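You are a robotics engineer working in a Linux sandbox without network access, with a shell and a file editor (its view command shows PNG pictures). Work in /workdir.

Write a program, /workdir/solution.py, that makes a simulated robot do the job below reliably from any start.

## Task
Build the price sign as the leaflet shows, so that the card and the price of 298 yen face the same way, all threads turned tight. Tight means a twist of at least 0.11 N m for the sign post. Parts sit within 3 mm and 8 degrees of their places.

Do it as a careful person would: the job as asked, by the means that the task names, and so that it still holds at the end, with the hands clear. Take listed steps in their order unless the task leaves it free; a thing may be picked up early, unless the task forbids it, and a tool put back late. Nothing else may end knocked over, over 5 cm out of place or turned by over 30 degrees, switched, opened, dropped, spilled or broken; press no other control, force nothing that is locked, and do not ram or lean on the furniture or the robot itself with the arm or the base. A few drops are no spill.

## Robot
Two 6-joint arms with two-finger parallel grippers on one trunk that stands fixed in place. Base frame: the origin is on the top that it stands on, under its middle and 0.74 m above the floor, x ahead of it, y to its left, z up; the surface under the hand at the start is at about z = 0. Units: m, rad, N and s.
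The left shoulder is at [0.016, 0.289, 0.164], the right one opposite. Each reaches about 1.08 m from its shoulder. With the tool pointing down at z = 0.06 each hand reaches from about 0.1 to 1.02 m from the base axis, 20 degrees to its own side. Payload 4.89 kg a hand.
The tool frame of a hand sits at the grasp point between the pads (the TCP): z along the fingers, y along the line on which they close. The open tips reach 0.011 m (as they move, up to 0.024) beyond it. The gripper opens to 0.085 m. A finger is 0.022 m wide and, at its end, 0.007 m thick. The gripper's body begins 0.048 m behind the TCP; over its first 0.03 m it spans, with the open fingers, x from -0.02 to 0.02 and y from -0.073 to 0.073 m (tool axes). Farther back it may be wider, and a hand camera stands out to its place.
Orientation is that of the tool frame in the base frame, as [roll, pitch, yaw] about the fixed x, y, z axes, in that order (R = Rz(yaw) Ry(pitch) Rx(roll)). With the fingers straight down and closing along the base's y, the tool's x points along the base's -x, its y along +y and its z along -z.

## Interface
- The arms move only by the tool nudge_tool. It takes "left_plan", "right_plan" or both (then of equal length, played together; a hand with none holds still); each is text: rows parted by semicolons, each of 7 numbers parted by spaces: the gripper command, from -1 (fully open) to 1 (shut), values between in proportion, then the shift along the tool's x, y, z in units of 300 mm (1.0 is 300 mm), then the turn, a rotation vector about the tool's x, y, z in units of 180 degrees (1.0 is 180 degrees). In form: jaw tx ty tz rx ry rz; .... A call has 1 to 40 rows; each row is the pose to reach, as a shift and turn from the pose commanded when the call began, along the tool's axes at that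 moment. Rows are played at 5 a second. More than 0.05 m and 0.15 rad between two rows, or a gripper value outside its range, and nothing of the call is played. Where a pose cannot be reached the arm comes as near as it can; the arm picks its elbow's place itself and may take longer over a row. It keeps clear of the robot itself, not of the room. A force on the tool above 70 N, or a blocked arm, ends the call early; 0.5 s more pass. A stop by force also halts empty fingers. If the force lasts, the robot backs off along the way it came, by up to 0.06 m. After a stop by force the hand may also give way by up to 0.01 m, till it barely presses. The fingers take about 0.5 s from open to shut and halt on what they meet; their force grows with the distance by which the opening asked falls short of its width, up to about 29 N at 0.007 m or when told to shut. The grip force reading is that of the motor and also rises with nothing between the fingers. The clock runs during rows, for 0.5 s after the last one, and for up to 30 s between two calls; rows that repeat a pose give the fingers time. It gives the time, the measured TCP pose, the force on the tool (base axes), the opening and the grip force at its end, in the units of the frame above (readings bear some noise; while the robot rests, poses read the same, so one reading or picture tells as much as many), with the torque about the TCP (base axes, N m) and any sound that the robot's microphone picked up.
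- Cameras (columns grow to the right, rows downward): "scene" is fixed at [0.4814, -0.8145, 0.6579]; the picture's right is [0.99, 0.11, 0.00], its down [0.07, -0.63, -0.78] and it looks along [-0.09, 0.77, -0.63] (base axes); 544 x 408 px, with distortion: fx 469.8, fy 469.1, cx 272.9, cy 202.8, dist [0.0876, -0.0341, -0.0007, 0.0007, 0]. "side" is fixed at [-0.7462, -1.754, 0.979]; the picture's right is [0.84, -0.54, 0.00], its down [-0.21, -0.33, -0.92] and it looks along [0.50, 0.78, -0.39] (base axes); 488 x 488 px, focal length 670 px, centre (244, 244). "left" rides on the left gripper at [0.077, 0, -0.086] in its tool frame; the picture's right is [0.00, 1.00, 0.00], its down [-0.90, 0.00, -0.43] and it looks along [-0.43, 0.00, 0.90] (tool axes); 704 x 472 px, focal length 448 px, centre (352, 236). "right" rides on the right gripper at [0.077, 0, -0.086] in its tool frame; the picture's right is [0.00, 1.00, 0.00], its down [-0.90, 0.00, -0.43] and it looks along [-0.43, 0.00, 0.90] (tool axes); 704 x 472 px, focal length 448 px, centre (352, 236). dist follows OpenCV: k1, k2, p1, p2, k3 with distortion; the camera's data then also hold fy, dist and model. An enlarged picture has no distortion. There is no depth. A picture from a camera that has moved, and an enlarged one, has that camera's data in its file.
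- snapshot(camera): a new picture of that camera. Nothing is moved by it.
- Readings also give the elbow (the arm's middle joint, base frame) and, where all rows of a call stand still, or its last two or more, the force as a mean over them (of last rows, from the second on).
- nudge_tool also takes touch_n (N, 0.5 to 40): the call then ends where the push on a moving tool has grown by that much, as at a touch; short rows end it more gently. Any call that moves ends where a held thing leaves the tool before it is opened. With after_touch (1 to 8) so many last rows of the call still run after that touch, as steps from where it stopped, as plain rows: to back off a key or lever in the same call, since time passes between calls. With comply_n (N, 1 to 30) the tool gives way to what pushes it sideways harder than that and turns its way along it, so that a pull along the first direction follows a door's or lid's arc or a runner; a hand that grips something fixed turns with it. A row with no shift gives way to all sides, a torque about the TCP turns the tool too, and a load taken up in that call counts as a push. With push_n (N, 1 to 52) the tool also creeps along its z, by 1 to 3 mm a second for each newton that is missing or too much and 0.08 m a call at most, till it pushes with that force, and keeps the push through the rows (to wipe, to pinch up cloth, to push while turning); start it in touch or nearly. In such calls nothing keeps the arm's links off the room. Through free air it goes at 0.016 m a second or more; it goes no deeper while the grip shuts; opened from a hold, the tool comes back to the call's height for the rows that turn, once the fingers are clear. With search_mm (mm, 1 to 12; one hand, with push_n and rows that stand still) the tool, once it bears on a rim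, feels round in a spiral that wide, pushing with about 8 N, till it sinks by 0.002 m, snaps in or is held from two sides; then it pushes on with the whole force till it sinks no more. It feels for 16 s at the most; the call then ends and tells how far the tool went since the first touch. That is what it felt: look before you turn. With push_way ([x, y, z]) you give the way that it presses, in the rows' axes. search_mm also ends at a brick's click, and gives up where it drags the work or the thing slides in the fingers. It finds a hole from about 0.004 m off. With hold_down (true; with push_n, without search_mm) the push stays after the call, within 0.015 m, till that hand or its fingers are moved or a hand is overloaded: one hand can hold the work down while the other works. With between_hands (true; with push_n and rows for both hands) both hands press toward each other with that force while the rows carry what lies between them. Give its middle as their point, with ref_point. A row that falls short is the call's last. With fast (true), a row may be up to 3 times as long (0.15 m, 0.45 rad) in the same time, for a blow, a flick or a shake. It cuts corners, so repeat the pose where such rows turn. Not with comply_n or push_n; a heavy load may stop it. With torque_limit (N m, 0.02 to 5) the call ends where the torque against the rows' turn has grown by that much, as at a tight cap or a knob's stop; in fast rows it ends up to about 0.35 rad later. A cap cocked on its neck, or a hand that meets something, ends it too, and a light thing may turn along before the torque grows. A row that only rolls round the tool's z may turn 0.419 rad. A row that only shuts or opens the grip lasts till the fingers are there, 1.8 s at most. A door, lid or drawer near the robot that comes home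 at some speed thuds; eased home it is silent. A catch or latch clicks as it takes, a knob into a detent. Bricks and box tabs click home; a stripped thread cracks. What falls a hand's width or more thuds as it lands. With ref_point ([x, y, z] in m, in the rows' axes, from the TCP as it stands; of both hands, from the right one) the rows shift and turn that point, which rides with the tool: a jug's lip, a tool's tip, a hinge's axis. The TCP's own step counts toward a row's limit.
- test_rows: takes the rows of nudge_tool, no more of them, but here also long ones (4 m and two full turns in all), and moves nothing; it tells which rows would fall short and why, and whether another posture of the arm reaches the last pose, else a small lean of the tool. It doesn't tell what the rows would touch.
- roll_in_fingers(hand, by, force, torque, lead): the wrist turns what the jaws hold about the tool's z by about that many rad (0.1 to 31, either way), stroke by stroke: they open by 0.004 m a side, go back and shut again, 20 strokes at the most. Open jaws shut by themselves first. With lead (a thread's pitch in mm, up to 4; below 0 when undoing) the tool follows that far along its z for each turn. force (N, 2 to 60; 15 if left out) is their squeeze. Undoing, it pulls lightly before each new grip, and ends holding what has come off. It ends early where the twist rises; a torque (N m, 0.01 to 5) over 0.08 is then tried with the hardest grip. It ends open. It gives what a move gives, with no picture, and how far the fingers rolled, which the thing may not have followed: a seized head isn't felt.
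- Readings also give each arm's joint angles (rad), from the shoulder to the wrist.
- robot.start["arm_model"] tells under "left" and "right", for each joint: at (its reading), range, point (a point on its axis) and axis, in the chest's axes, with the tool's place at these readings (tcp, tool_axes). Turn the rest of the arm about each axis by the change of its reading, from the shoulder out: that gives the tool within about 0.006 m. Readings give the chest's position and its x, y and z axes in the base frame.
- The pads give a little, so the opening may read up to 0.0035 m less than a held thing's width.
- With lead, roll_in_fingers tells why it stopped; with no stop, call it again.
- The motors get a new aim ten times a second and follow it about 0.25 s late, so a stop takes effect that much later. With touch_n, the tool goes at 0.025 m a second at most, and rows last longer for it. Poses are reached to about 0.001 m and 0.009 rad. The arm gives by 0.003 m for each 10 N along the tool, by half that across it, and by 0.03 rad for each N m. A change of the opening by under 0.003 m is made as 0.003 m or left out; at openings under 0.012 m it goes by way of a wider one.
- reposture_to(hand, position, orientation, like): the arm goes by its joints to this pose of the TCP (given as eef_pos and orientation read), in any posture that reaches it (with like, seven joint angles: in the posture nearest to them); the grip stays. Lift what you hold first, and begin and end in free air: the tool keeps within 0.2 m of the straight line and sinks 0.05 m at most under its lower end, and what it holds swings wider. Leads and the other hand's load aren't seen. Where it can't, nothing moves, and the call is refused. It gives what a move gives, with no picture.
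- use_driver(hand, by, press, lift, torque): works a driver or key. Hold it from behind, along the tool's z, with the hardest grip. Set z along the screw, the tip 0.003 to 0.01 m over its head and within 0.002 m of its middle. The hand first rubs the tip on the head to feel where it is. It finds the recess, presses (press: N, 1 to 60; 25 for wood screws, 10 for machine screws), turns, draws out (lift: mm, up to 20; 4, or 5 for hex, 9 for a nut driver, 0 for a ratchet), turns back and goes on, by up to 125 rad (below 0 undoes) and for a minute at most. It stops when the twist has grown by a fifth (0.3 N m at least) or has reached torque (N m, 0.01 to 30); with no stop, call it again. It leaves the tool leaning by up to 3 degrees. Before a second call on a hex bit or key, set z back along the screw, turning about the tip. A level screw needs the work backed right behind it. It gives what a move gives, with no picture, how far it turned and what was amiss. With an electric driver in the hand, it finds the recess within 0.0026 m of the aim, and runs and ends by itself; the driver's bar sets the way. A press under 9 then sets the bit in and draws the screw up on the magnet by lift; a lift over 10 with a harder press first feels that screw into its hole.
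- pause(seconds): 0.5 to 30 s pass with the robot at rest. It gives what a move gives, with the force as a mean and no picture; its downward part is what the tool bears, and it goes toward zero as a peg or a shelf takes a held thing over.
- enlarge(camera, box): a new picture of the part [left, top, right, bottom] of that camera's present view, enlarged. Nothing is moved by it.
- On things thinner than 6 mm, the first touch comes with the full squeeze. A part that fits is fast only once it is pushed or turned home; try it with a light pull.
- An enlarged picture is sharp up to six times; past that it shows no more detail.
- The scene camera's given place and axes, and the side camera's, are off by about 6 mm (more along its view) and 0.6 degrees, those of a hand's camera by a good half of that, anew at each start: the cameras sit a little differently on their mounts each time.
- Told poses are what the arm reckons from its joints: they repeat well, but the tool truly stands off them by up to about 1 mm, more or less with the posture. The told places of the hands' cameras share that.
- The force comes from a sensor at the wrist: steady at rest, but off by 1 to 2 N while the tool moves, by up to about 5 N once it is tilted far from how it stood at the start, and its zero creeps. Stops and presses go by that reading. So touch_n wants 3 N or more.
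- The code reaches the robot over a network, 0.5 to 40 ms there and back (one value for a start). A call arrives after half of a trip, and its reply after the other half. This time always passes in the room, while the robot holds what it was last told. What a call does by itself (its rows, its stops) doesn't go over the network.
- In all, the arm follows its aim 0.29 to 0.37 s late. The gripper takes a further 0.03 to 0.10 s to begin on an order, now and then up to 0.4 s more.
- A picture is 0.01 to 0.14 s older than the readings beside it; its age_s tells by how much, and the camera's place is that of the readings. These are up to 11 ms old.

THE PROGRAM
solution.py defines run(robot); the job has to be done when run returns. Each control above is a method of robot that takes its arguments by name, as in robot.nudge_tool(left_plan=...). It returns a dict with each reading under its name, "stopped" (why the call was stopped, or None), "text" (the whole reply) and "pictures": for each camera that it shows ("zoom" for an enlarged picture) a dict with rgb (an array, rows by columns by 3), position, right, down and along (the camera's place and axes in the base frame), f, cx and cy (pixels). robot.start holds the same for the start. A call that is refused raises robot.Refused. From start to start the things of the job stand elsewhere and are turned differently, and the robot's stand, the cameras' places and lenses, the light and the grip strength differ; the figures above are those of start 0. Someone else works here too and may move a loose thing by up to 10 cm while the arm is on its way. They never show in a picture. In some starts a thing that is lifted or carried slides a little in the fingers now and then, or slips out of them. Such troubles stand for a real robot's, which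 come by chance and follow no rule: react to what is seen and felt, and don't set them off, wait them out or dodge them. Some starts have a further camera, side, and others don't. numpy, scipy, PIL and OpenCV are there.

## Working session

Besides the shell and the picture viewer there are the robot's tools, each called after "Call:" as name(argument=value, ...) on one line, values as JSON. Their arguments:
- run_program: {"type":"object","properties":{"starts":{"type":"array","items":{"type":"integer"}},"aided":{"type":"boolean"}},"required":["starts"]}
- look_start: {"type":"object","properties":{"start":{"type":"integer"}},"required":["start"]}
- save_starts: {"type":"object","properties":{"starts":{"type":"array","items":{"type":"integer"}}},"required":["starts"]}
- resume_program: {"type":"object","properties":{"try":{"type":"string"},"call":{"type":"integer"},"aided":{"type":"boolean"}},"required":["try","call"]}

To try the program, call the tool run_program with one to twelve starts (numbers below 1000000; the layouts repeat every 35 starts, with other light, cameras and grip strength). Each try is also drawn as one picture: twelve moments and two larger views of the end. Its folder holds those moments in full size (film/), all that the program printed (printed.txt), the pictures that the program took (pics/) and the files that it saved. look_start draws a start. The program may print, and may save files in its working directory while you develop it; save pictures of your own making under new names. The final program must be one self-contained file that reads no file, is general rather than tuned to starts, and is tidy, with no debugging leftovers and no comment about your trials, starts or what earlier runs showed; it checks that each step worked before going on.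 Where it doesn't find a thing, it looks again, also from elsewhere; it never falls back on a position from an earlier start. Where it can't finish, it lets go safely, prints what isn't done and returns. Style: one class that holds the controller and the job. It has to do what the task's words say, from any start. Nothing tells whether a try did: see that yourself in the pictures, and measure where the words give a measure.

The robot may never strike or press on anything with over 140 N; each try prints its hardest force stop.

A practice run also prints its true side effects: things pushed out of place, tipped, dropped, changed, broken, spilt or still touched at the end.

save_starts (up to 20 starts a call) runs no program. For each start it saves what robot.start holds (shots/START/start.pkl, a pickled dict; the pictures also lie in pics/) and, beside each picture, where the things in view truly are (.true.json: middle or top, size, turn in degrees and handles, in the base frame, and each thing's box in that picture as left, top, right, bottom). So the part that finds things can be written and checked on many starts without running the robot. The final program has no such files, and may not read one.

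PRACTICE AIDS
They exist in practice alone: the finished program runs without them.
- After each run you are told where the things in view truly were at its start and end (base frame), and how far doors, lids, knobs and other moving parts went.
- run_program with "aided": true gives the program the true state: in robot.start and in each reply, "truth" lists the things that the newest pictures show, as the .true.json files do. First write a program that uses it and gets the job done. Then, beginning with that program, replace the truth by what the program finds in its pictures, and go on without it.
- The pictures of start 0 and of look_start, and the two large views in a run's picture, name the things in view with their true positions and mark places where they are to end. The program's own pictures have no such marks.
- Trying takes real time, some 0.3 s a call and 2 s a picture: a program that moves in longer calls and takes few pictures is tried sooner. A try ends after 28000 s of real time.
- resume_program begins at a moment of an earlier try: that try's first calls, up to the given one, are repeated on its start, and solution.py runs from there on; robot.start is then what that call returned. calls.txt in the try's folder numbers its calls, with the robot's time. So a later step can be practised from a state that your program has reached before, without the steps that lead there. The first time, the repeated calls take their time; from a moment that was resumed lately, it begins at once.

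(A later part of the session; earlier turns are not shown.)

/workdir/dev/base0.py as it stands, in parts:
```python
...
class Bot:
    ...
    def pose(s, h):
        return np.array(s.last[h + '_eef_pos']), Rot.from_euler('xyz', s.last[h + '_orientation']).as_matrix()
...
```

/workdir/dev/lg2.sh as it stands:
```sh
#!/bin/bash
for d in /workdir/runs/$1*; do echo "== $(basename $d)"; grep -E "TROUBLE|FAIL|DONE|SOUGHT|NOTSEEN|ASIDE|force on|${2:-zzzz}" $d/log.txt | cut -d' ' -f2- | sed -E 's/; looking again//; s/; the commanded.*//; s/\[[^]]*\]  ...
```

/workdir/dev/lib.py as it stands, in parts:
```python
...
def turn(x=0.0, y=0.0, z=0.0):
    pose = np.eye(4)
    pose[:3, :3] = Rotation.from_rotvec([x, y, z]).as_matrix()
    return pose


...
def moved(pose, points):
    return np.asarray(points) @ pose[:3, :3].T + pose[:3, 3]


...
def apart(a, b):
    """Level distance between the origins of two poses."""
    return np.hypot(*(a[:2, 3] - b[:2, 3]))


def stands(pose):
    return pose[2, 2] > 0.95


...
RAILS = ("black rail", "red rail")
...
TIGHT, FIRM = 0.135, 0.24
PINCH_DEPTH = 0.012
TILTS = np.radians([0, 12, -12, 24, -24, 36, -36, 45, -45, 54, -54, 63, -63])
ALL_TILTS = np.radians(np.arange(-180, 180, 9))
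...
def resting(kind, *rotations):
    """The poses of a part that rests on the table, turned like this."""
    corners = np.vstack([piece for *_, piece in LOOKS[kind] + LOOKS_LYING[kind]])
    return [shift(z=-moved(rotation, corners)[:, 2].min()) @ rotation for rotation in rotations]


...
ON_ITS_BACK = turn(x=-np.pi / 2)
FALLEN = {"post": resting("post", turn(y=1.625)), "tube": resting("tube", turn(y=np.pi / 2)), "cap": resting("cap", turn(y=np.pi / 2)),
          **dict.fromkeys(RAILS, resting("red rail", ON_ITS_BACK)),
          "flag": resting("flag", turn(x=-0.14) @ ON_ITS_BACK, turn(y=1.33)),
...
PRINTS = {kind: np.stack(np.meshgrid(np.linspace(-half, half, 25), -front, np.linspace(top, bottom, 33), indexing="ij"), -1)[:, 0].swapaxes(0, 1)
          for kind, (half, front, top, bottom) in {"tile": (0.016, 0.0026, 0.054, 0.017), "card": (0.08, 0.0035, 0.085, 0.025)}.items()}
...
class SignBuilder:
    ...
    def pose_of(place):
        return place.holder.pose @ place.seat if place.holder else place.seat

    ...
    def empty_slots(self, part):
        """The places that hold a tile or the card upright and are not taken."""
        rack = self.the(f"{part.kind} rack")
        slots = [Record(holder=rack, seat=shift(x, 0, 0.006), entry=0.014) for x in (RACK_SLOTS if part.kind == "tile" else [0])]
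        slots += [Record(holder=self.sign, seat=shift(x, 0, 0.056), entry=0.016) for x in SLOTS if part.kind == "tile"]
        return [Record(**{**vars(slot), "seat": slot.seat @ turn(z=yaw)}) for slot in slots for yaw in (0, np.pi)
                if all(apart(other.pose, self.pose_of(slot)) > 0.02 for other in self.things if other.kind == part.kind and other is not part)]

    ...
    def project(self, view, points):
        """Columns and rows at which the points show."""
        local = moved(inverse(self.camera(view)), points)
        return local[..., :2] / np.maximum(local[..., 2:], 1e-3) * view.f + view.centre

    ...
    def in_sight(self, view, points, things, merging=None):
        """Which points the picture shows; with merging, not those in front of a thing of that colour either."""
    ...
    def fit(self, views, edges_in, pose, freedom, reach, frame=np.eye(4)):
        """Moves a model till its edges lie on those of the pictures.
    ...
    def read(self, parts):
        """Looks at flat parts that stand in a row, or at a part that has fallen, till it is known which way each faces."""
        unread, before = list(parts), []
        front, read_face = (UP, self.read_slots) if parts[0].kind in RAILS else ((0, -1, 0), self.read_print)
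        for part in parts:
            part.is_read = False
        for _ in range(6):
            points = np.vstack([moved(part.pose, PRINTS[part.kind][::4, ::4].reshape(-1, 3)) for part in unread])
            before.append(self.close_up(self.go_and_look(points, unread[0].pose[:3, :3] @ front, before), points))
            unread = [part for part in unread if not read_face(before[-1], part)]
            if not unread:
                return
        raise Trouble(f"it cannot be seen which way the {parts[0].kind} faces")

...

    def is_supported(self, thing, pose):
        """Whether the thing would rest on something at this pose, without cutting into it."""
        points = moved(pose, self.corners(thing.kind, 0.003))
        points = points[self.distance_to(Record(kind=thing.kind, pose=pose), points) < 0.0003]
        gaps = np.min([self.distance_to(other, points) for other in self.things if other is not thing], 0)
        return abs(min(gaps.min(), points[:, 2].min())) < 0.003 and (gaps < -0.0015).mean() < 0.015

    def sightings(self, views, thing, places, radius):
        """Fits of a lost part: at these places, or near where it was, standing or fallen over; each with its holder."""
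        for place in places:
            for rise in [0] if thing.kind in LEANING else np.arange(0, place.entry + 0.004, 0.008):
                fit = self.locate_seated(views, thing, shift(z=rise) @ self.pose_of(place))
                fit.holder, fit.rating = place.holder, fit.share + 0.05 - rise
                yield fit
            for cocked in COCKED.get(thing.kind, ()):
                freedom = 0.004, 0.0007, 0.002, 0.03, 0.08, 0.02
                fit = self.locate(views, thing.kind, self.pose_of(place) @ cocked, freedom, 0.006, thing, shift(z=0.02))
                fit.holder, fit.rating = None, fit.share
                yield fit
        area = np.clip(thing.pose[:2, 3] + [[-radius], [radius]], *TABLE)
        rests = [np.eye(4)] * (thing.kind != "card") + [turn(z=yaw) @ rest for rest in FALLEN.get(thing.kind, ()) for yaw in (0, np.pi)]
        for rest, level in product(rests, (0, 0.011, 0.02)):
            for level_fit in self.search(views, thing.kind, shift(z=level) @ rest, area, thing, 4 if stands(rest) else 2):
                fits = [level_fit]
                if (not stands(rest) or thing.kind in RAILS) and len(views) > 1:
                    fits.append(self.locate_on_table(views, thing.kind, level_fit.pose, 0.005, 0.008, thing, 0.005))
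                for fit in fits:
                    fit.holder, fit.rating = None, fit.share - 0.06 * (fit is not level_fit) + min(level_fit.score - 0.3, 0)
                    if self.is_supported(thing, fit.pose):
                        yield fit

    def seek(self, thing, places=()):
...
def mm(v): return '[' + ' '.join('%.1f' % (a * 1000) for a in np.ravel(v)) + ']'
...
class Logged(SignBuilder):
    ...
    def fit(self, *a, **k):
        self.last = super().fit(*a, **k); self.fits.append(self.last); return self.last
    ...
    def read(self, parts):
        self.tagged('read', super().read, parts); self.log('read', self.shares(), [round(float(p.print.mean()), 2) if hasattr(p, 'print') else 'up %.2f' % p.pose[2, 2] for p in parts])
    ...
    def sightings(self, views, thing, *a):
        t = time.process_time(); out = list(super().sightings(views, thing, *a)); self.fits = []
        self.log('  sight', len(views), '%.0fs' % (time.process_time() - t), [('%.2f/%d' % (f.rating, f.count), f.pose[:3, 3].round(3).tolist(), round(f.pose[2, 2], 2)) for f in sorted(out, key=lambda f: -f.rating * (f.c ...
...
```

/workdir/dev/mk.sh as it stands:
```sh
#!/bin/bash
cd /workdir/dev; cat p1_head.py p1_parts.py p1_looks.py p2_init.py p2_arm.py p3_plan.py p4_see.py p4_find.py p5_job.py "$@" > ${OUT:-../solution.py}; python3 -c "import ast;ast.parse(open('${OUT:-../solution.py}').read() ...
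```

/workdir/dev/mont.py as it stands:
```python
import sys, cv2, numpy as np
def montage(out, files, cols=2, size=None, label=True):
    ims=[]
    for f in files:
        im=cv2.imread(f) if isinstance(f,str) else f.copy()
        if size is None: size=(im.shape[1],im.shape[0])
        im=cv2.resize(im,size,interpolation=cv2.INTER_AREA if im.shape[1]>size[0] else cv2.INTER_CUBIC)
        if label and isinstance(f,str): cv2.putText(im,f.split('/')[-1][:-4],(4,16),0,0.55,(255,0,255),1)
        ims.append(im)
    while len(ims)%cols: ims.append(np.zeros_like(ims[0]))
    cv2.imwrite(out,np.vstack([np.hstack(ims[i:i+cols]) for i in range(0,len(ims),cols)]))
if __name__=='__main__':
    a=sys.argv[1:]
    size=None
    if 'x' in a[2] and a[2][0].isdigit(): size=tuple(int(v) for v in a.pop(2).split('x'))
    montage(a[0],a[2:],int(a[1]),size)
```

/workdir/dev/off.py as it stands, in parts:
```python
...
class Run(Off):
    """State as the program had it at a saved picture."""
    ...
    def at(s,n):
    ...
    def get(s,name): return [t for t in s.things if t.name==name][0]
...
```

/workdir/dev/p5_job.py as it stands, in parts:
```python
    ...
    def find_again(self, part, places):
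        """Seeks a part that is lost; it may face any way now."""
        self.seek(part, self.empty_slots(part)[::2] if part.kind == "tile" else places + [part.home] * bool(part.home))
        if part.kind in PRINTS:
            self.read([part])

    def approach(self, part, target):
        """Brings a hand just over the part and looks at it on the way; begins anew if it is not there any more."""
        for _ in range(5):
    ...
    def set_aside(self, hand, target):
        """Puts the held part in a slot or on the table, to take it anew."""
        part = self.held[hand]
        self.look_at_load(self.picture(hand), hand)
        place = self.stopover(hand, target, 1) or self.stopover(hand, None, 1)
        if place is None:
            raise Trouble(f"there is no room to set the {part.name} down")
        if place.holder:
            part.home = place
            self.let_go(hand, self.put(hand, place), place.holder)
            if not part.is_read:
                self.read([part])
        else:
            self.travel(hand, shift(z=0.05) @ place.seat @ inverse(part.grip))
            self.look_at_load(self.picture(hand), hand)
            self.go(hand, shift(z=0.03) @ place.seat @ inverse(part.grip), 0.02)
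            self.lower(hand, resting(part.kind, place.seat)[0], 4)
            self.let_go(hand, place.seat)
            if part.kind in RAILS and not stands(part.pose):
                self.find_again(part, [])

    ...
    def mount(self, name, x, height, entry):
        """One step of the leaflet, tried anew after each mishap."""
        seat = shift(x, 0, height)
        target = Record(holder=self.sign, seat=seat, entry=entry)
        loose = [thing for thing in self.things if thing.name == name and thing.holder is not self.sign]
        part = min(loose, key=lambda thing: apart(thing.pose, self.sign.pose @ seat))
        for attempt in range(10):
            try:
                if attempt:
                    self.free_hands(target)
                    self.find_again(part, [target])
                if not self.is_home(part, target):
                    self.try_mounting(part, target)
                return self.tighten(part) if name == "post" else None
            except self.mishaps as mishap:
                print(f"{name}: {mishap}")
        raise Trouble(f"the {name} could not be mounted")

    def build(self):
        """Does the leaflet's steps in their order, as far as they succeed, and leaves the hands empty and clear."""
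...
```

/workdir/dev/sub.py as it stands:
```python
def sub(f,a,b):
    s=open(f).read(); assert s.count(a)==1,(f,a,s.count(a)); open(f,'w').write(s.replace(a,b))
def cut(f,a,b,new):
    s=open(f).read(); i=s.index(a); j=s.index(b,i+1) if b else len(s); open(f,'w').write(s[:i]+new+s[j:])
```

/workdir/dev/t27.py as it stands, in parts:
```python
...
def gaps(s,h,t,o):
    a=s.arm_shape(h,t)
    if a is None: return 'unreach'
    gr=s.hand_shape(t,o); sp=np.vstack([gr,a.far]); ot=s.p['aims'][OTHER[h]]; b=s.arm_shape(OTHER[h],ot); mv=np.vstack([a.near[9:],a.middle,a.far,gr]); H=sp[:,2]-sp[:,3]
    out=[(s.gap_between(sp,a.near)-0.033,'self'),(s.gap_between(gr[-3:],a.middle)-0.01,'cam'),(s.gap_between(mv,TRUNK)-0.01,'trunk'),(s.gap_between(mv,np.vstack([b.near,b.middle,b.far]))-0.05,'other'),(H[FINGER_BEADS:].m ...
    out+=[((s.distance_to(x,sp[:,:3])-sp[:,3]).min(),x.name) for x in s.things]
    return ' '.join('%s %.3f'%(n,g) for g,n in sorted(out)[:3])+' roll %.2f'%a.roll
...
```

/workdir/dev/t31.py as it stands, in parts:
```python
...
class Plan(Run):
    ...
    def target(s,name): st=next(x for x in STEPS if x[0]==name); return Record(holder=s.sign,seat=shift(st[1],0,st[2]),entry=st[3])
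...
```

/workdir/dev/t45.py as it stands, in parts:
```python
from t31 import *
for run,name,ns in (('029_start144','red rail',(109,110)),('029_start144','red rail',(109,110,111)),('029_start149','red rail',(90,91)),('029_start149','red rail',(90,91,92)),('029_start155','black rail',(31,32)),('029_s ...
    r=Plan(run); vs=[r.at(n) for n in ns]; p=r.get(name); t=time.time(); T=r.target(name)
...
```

```bash
cd /workdir/dev; N=26 W=105 ./lg2.sh 030 "RECOV" | sed -E 's/(black|red) rail: //; s/grasp (black|red) rail//; s/SOUGHT (black|red) rail ->/S/; s/ rail//' | grep -v "^v[0-9]*  *\(left\|right\) tilt"
```

```text
== 030_start175
v19 RECOVERED te [-1.4 0.0 -29.6] tilt 0
v19 ! DROPPED row 3 from 0.12
v21 S [0.101 0.202 0.   ] up 1.00 te [-0.2 0.5 0.0] tilt 0
v24 RECOVERED te [-0.3 0.3 -29.8] tilt 0
v24 ! DROPPED row 3 from 0.12
v26 S [ 0.102  0.204 -0.   ] up 1.00 te [-0.3 -0.7 0.5] tilt 0
v29 RECOVERED te [-0.6 -1.8 -29.2] tilt 0
v29 ! DROPPED row 7 from 0.15
v32 S [0.125 0.177 0.   ] up 1.00 te [0.2 0.5 0.0] tilt 0
v35 RECOVERED te [-0.4 0.4 -28.8] tilt 0
v39 RECOVERED te [1.0 0.7 -30.0] tilt 0
v39 ! DROPPED row 3 from 0.12
v42 S [ 0.16  -0.022  0.   ] up 1.00 te [0.0 -0.6 0.0] tilt 0
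v45 RECOVERED te [0.9 -0.3 -30.0] tilt 0
v45 ! DROPPED row 7 from 0.20
v48 S [ 0.177 -0.038  0.   ] up 1.00 te [-0.4 0.2 0.0] tilt 0
v51   STOP stopped in row 1 (right hand): the force on the tool passed its limit at 70 N (the readings ar
v51 RECOVERED te [0.2 1.2 -29.7] tilt 0
v51 ! DROPPED row 3 from 0.12
v54 S [ 0.177 -0.038  0.   ] up 1.00 te [0.2 0.2 0.0] tilt 0
v57 RECOVERED te [0.2 0.1 -30.2] tilt 0
v59 DONE cpu 214
== 030_start178
v19   look NOTSEEN 0.00/68 [0.0 -0.0] te [62.1 34.3 0.0] tilt 0
v21 S [ 0.194 -0.164  0.   ] up 1.00 te [0.3 0.6 0.0] tilt 0
v24 RECOVERED te [2.1 0.7 -29.5] tilt 0
v24 ! DROPPED row 10 from 0.18
v27 S [ 0.33  -0.072  0.019] up -0.14 te [0.4 -1.5 0.1] tilt 82
v34 S [ 0.159 -0.001  0.012] up 0.00 te [-0.6 -0.5 0.3] tilt 90
v41 S [ 0.137 -0.     0.012] up 0.00 te [0.5 -0.5 -0.6] tilt 90
v48 S [ 0.168 -0.001  0.   ] up 1.00 te [0.6 -0.8 0.0] tilt 0
v51 RECOVERED te [2.4 -0.2 -30.2] tilt 0
v51 ! DROPPED row 8 from 0.17
v54 S [0.248 0.014 0.   ] up 1.00 te [0.3 1.0 0.0] tilt 0
v57 RECOVERED te [2.2 -0.1 -29.5] tilt 0
v57 ! DROPPED row 4 from 0.13
v59 S [0.257 0.017 0.   ] up 1.00 te [-0.0 0.6 0.0] tilt 0
v62 RECOVERED te [2.4 -0.5 -29.5] tilt 0
v66 RECOVERED te [2.5 -0.6 -29.2] tilt 0
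v66 ! DROPPED row 6 from 0.15
v68 S [ 0.251 -0.104 -0.002] up 1.00 te [0.6 0.6 2.0] tilt 0
v71 RECOVERED te [0.7 -0.1 -27.9] tilt 0
v71 ! DROPPED row 8 from 0.17
v73 S [ 0.262 -0.053  0.012] up 0.00 te [-0.6 -0.5 1.1] tilt 90
v80 S [ 0.243 -0.041  0.   ] up 1.00 te [-0.3 -0.1 0.0] tilt 0
== 030_start181
v21 RECOVERED te [-0.9 -0.6 -29.6] tilt 0
v21 ! DROPPED row 13 from 0.22
v23 S [0.197 0.118 0.011] up -0.03 te [-0.5 -1.9 -0.0] tilt 90
v30 S [0.167 0.    0.   ] up 1.00 te [-1.0 -0.1 0.0] tilt 0
v33 RECOVERED te [-1.6 1.2 -29.9] tilt 0
v33 ! DROPPED row 5 from 0.14
v36 S [0.165 0.001 0.   ] up 1.00 te [-1.3 -0.5 0.0] tilt 0
v39 RECOVERED te [-1.3 0.0 -30.4] tilt 0
v39 ! DROPPED row 9 from 0.21
v41 S [0.226 0.041 0.   ] up 1.00 te [-0.9 0.2 0.0] tilt 0
v44 RECOVERED te [-0.5 0.9 -30.0] tilt 0
v48 RECOVERED te [-0.7 1.3 -29.9] tilt 0
v48 ! DROPPED row 10 from 0.21
v51 S [0.336 0.113 0.01 ] up 1.00 te [-1.5 0.8 0.2] tilt 0
v54 RECOVERED te [-1.3 0.9 -30.1] tilt 0
v54 ! DROPPED row 7 from 0.20
v57 S [0.26  0.102 0.012] up 0.01 te [-0.7 -0.7 -0.3] tilt 90
v64 S [ 0.48  -0.402  0.   ] up 1.00 te [-1.6 -0.8 0.0] tilt 0
v67 RECOVERED te [-1.2 -0.8 -29.3] tilt 0
v67 ! DROPPED row 4 from 0.19
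v69 S [ 0.48  -0.401 -0.   ] up 1.00 te [-1.4 0.0 0.0] tilt 0
v72 RECOVERED te [-1.5 -0.1 -29.6] tilt 0
v74 DONE cpu 281
== 030_start184
v19 RECOVERED te [-1.2 0.5 -29.3] tilt 0
v19 ! DROPPED row 10 from 0.20
v21 S [0.292 0.082 0.016] up 0.04 te [0.5 -1.9 -0.3] tilt 90
v28 S [ 0.16  -0.238  0.   ] up 1.00 te [0.3 -0.4 0.0] tilt 0
v31 RECOVERED te [-0.2 -1.2 -29.6] tilt 0
v31 ! DROPPED row 13 from 0.22
v44 ! the black is nowhere to be seen
v57 ! the black is nowhere to be seen
v70 ! the black is nowhere to be seen
v83 ! the black is nowhere to be seen
v96 ! the black is nowhere to be seen
v109 ! the black is nowhere to be seen
v122 ! the black is nowhere to be seen
v135 ! the black is nowhere to be seen
v135 ! gave up the black could not be mounted
v136   look NOTSEEN 0.01/74 [-0.0 -0.0] te [45.6 -37.0 0.0] tilt 0
v147 ! the red is nowhere to be seen
v160 ! the red is nowhere to be seen
v172 ! the red is nowhere to be seen
v185 ! the red is nowhere to be seen
v198 ! the red is nowhere to be seen
v211 ! the red is nowhere to be seen
v224 ! the red is nowhere to be seen
v237 ! the red is nowhere to be seen
== 030_start187
v19 RECOVERED te [0.7 0.4 -29.1] tilt 0
v19 ! DROPPED row 8 from 0.17
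v21 S [ 0.312 -0.065  0.006] up 0.98 te [-0.2 0.4 3.0] tilt 14
v24 RECOVERED te [-5.1 -5.5 -25.7] tilt 14
v24 ! DROPPED row 9 from 0.19
v35 ! the black is nowhere to be seen
v47 ! the black is nowhere to be seen
v58 ! the black is nowhere to be seen
v69 ! the black is nowhere to be seen
v82 ! the black is nowhere to be seen
v95 ! the black is nowhere to be seen
v107 ! the black is nowhere to be seen
v118 ! the black is nowhere to be seen
v118 ! gave up the black could not be mounted
v120 RECOVERED te [1.8 -0.2 -29.4] tilt 0
v120 ! DROPPED row 6 from 0.16
v122 S [ 0.178 -0.011  0.   ] up 1.00 te [0.5 0.2 0.0] tilt 0
v125 RECOVERED te [0.2 0.4 -29.4] tilt 0
v125 ! DROPPED row 6 from 0.17
v127 S [ 0.188 -0.013  0.   ] up 1.00 te [0.4 0.6 0.0] tilt 0
v130 ! NGT  the held thing left the tool
v132 S [ 0.188 -0.016  0.   ] up 1.00 te [0.4 -0.1 0.0] tilt 0
v135 RECOVERED te [-0.6 -0.1 -30.1] tilt 0
v135 ! DROPPED row 4 from 0.12
v137 S [ 0.194 -0.016  0.012] up 0.00 te [-0.0 -0.5 0.4] tilt 90
== 030_start190
v19 RECOVERED te [1.0 -0.3 -29.7] tilt 0
v19 ! DROPPED row 2 from 0.11
v22 S [0.195 0.232 0.   ] up 1.00 te [0.9 0.1 0.0] tilt 0
v25 RECOVERED te [0.1 -0.5 -29.8] tilt 0
v25 ! DROPPED row 13 from 0.22
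v28 S [0.54  0.172 0.   ] up 1.00 te [0.7 0.0 0.0] tilt 0
v31 RECOVERED te [2.2 0.6 -29.6] tilt 0
v31 ! DROPPED row 3 from 0.12
v34 S [0.539 0.172 0.   ] up 1.00 te [0.6 0.1 0.0] tilt 0
v37 RECOVERED te [1.8 0.6 -30.9] tilt 0
v41 RECOVERED te [-0.1 -0.9 -29.5] tilt 0
v41 ! DROPPED row 4 from 0.19
v43 S [ 0.205 -0.136  0.   ] up 1.00 te [0.0 -0.9 0.0] tilt 0
v46 RECOVERED te [0.9 -0.3 -29.6] tilt 0
v46 ! DROPPED row 7 from 0.18
v48 S [ 0.201 -0.143  0.   ] up 1.00 te [0.2 -0.5 0.0] tilt 0
v51 RECOVERED te [1.2 -0.4 -29.2] tilt 0
v51 ! DROPPED row 3 from 0.14
v53 S [ 0.199 -0.144  0.   ] up 1.00 te [0.1 -0.4 0.0] tilt 0
v56 RECOVERED te [0.7 0.0 -30.1] tilt 0
v58 DONE cpu 223
== 030_start193
v19 RECOVERED te [-0.1 1.0 -30.3] tilt 0
v19 ! DROPPED row 13 from 0.22
v22 S [0.4   0.072 0.011] up 1.00 te [-0.1 1.8 -1.0] tilt 0
v25 RECOVERED te [2.8 0.3 -30.4] tilt 0
v25 ! DROPPED row 7 from 0.20
v28 S [0.456 0.049 0.01 ] up -0.00 te [-0.0 -3.1 0.1] tilt 90
v35 S [0.241 0.079 0.   ] up 1.00 te [0.4 0.2 0.0] tilt 0
v38 RECOVERED te [1.7 -0.0 -29.9] tilt 0
v38 ! DROPPED row 3 from 0.12
v40 S [ 0.24   0.077 -0.002] up 1.00 te [0.0 -0.2 2.1] tilt 0
v43 RECOVERED te [-0.8 -0.0 -28.1] tilt 0
v47 RECOVERED te [2.3 -0.7 -30.5] tilt 0
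v47 ! DROPPED row 2 from 0.11
v50 S [ 0.23  -0.139 -0.002] up 1.00 te [1.0 -0.8 1.5] tilt 0
v53 RECOVERED te [2.0 -0.4 -28.4] tilt 0
v53 ! DROPPED row 4 from 0.13
v56 S [ 0.233 -0.135 -0.002] up 1.00 te [0.4 -0.6 1.8] tilt 0
v59 RECOVERED te [0.5 -0.3 -27.7] tilt 0
v59 ! DROPPED row 12 from 0.21
v61 S [ 0.381 -0.008  0.011] up 1.00 te [1.0 0.2 -1.0] tilt 0
v64 RECOVERED te [2.7 -0.3 -30.5] tilt 0
v66 DONE cpu 257
== 030_start196
v19 RECOVERED te [0.2 -0.1 -30.6] tilt 0
v19 ! DROPPED row 9 from 0.19
v31 ! the black is nowhere to be seen
v44 ! the black is nowhere to be seen
v57 ! the black is nowhere to be seen
v68 ! the black is nowhere to be seen
v81 ! the black is nowhere to be seen
v92 ! the black is nowhere to be seen
v105 ! the black is nowhere to be seen
v117 ! the black is nowhere to be seen
v128 ! the black is nowhere to be seen
v128 ! gave up the black could not be mounted
v130 RECOVERED te [0.0 0.3 -29.6] tilt 0
v130 ! DROPPED row 3 from 0.12
v133 S [0.175 0.085 0.   ] up 1.00 te [-0.2 -0.3 0.0] tilt 0
v136 RECOVERED te [0.4 -0.1 -30.2] tilt 0
v136 ! DROPPED row 5 from 0.13
v139 S [0.172 0.085 0.   ] up 1.00 te [-0.2 -0.3 0.0] tilt 0
v142   look NOTSEEN 0.00/69 [0.0 -0.0] te [39.6 51.7 0.0] tilt 0
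v144 S [0.228 0.052 0.   ] up 1.00 te [-0.0 -0.1 0.0] tilt 0
v147 RECOVERED te [0.6 -0.5 -28.9] tilt 0
v147 ! DROPPED row 10 from 0.21
v160 ! the red is nowhere to be seen
v172 ! the red is nowhere to be seen
v184 ! the red is nowhere to be seen
v196 ! the red is nowhere to be seen
```

```bash
cd /workdir/dev; cat > t42.py <<'E'
from off import *
ims=[]
for r,ns,kind in (('030_start184',range(32,45),'black rail'),('030_start187',range(25,36),'black rail'),('030_start196',range(20,32),'black rail'),('030_start196',range(148,160),'red rail')):
  R=Run(r); k=0
  for n in ns:
    v=R.at(n); t=[t for t in v.truth if t.kind==kind]
    if not t or not R.in_sight(v,t[0].centre[None],[]).all(): continue
    c=R.project(v,t[0].centre[None])[0]
    if not(150<c[0]<550 and 110<c[1]<360): continue
    im=cv2.getRectSubPix((v.rgb[:,:,::-1]*1.5).clip(0,255).astype(np.uint8),(400,268),(float(c[0]),float(c[1]))); cv2.putText(im,'%s %d tilt %d'%(r[-3:],n,t[0].tilt),(4,14),0,.5,(255,0,255)); ims.append(im); k+=1
    if k==2: break
montage('m1.png',ims,4,(400,268))
E
rm -f m1.png; python t42.py; grep -h "sight" ../runs/030_start196/log.txt | sed -n 1,5p | cut -c1-120; cat ../runs/030_start193/printed.txt | head -5
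```

```text
105 c47 v20   sight 1 3s [('0.11/60', [0.36, 0.01, 0.136], np.float64(1.0))]
116 c49 v21   sight 2 14s [('0.59/75', [0.356, 0.182, 0.032], np.float64(0.0))]
137 c51 v22   sight 3 20s [('0.28/59', [0.36, 0.009, 0.05], np.float64(1.0))]
162 c53 v23   sight 4 27s [('0.26/113', [0.359, 0.009, 0.048], np.float64(1.0))]
197 c55 v24   sight 5 25s [('0.26/113', [0.359, 0.009, 0.048], np.float64(1.0))]
```

View /workdir/dev/m1.png

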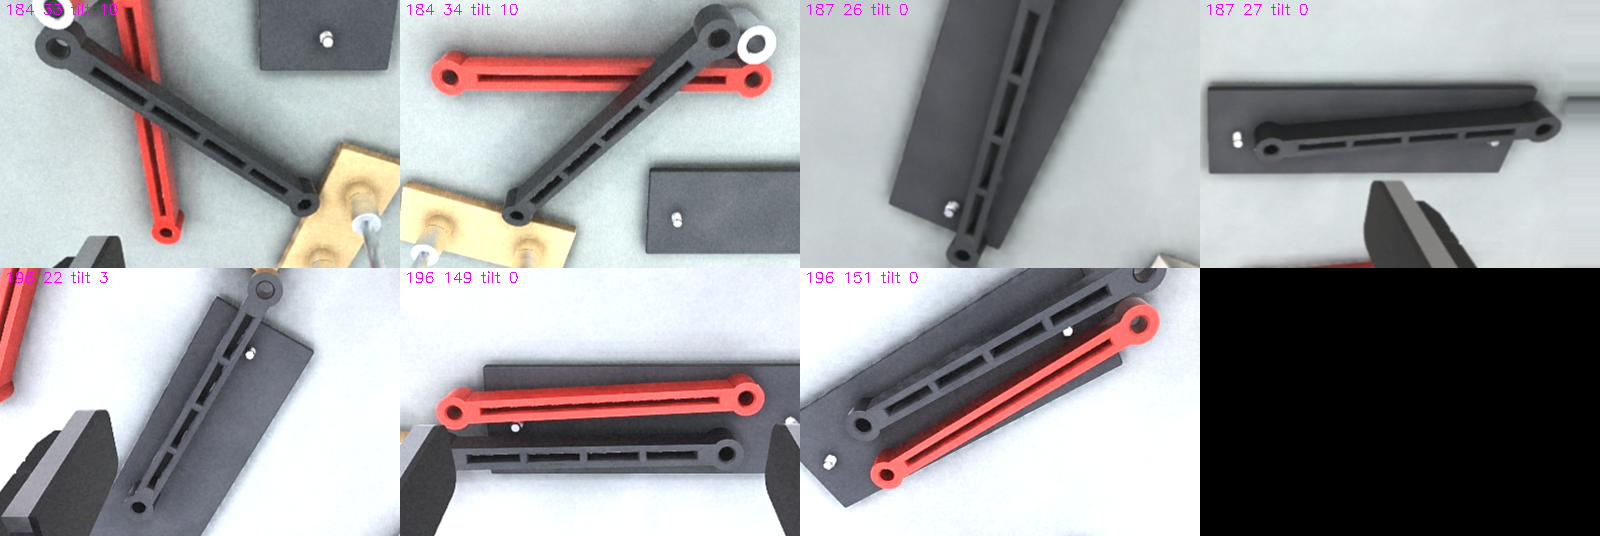

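```bash
cd /workdir/dev; python - <<'E'
from sub import *
sub('p1_looks.py','resting("red rail", ON_ITS_BACK))','resting("red rail", ON_ITS_BACK, turn(y=0.15)))')
E
OUT=lib.py ./mk.sh x_log.py; cat > t45.py <<'E'
from t31 import *
class P(Plan):
    def is_supported(s,thing,pose): s.sup.append(super().is_supported(thing,pose)); return True
for run,name,ns in (('030_start184','black rail',(32,33,34)),('030_start187','black rail',(25,26,27)),('030_start196','black rail',(20,21,22)),('030_start196','red rail',(148,149,150,151))):
    r=P(run); r.sup=[]; vs=[r.at(n) for n in ns]; p=r.get(name); t=time.time(); T=r.target(name)
    fits=list(r.sightings(vs,p,[],0.15+0.04*len(vs)))
    for f,s in zip(fits,r.sup): f.sup=s
    fits=sorted([f for f in fits],key=lambda f:-f.rating*(f.count>25))
    tr=[x for v in vs for x in v.truth if x.name==name]
    print(run,len(vs),'%.0fs'%(time.time()-t),tr and round(tr[-1].tilt))
    for f in fits[:3]: print('    %.2f/%d'%(f.rating,f.count),'up %.2f'%f.pose[2,2],f.sup,tr and mm(moved(f.pose,[0,0,.011])-tr[-1].centre))
    print('   ',[(t.name,mm(t.pose[:3,3])) for t in r.things if t.kind in RAILS+('foot',)],[(t.name,mm(t.centre)) for t in vs[-1].truth if t.kind in RAILS+('foot',)])
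E
python t45.py
```

```text
030_start184 3 34s 10
    0.82/254 up 0.98 False [0.5 0.8 -1.7]
    0.44/224 up 0.20 False [2.7 2.5 -14.0]
    0.44/215 up 0.00 False [4.0 4.2 -14.5]
    [('foot', '[360.9 59.7 0.0]'), ('red rail', '[269.5 -61.2 0.0]'), ('black rail', '[294.1 -82.3 0.0]')] [('black rail', '[273.0 -109.0 27.0]'), ('red rail', '[234.0 -108.0 11.0]'), ('foot', '[360.0 60.0 11.0]')]
030_start187 3 18s 0
    0.08/241 up 0.99 True [83.7 -29.8 11.6]
    0.06/138 up 0.99 False [151.9 -135.1 18.4]
    0.04/136 up 0.96 False [153.5 -133.8 18.2]
    [('foot', '[360.8 10.0 0.0]'), ('red rail', '[165.0 -8.6 0.0]'), ('black rail', '[411.6 16.0 0.0]')] [('black rail', '[372.0 -15.0 21.0]'), ('red rail', '[165.0 -9.0 11.0]'), ('foot', '[360.0 10.0 11.0]')]
030_start196 3 33s 3
    0.34/109 up 0.00 False [0.1 145.0 -2.5]
    0.32/142 up 0.09 False [-0.9 151.5 -10.1]
    0.28/120 up 0.99 False [9.4 178.1 2.4]
    [('foot', '[360.1 9.6 0.0]'), ('red rail', '[177.5 83.5 0.0]'), ('black rail', '[390.3 57.7 0.0]')] [('black rail', '[344.0 64.0 26.0]'), ('red rail', '[178.0 84.0 11.0]'), ('foot', '[360.0 10.0 11.0]')]
030_start196 4 14s 0
    0.50/316 up 0.99 False [2.3 -0.2 7.8]
    0.48/348 up 0.99 False [5.8 -0.5 14.2]
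    0.41/316 up 1.00 False [4.7 2.7 10.0]
    [('foot', '[360.0 9.5 0.0]'), ('red rail', '[418.1 50.8 0.0]'), ('black rail', '[390.3 57.7 0.0]')] [('black rail', '[344.0 64.0 26.0]'), ('red rail', '[381.0 51.0 21.0]'), ('foot', '[360.0 10.0 11.0]')]
```

```bash
cd /workdir/dev; python - <<'E'
from sub import *
sub('p4_find.py','''    def is_supported(self, thing, pose):
        """Whether the thing would rest on something at this pose, without cutting into it."""''','''    def oddness(self, thing, pose):
        """How much speaks against the thing resting at this pose: some if it would float, all if it would cut into something."""''')
sub('p4_find.py','''        return abs(min(gaps.min(), points[:, 2].min())) < 0.003 and (gaps < -0.0015).mean() < 0.015
''','''        least = min(gaps.min(), points[:, 2].min())
        return 1.0 if least < -0.003 or (gaps < -0.0015).mean() > 0.015 else 0.25 * (least > 0.003)
''')
sub('p4_find.py','''                    if self.is_supported(thing, fit.pose):
                        yield fit
''','''                    fit.rating -= self.oddness(thing, fit.pose)
                    yield fit
''')
sub('p4_find.py','''        """Looks at flat parts that stand in a row, or at a part that has fallen, till it is known which way each faces."""''','''        """Looks at flat parts that stand in a row, or at a part that has fallen, till it is known which way each faces."""''')
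sub('p5_job.py','''        if part.kind in PRINTS:
            self.read([part])
''','''        if part.kind in PRINTS:
            # What cannot be read where it lies is read once it has been set aside.
            with suppress(Trouble):
                self.read([part])
''')
sub('p5_job.py','''            if part.kind in RAILS and not stands(part.pose):''','''            if part.kind in RAILS and not (stands(part.pose) and part.is_read):''')
sub('p5_job.py','''        for attempt in range(10):
            try:''','''        deadline = self.reading["clock"] + PATIENCE
        for attempt in range(10):
            try:''')
sub('p5_job.py','''                print(f"{name}: {mishap}")
''','''                print(f"{name}: {mishap}")
            if self.reading["clock"] > deadline:
                break
''')
sub('p1_parts.py','''PINCH_DEPTH = 0.012
''','''# The seconds after which a step is not tried anew.
PATIENCE = 1000
PINCH_DEPTH = 0.012
''')
E
OUT=lib.py ./mk.sh x_log.py; cat > t45.py <<'E'
from t31 import *
ims=[]
for run,name,ns in (('029_start151','tile yen',(65,66,67)),('029_start151','tile yen',(65,66,67,68,69)),('029_start151','tile yen',(129,130,131))):
    r=Plan(run); vs=[r.at(n) for n in ns]; p=r.get(name); t=time.time(); T=r.target(name)
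    places=[pl for pl in r.empty_slots(p)[::2] if apart(r.pose_of(pl),p.pose)<0.25]
    fits=sorted(r.sightings(vs,p,places,0.15+0.04*len(vs)),key=lambda f:-f.rating*(f.count>25))
    tr=[x for v in vs for x in v.truth if x.name==name]
    print(run,len(vs),'%.0fs'%(time.time()-t),tr and round(tr[-1].tilt))
    for f in fits[:3]: print('    %.2f %.2f/%d'%(f.rating,f.share,f.count),'up %.2f'%f.pose[2,2],tr and mm(moved(f.pose,[0,0,.028])-tr[-1].centre))
    for v in vs[:2]:
        c=r.project(v,tr[-1].centre[None])[0]; ims.append(cv2.getRectSubPix(v.rgb[:,:,::-1].astype(np.uint8),(200,134),(float(c[0]),float(c[1]))))
montage('m1.png',ims[:2]+ims[4:],4,(400,268))
E
rm -f m1.png; python t45.py
```

```text
029_start151 3 21s 45
    0.46 0.46/191 up 0.00 [-0.5 3.1 -8.0]
    0.44 0.44/184 up 0.00 [-0.2 0.0 -8.0]
    0.40 0.40/198 up 1.00 [-0.1 7.1 2.0]
029_start151 5 33s 45
    0.42 0.42/213 up 0.00 [-0.1 3.2 -8.0]
    0.41 0.41/209 up 0.00 [-0.1 0.1 -8.0]
    0.32 0.32/221 up 0.00 [-4.3 0.8 -8.3]
029_start151 3 20s 45
    0.62 0.68/165 up -0.29 [-0.1 -0.5 -3.1]
    0.51 0.51/198 up 1.00 [-1.7 13.9 2.0]
    0.47 0.47/146 up 0.94 [4.7 -125.2 -9.0]
```

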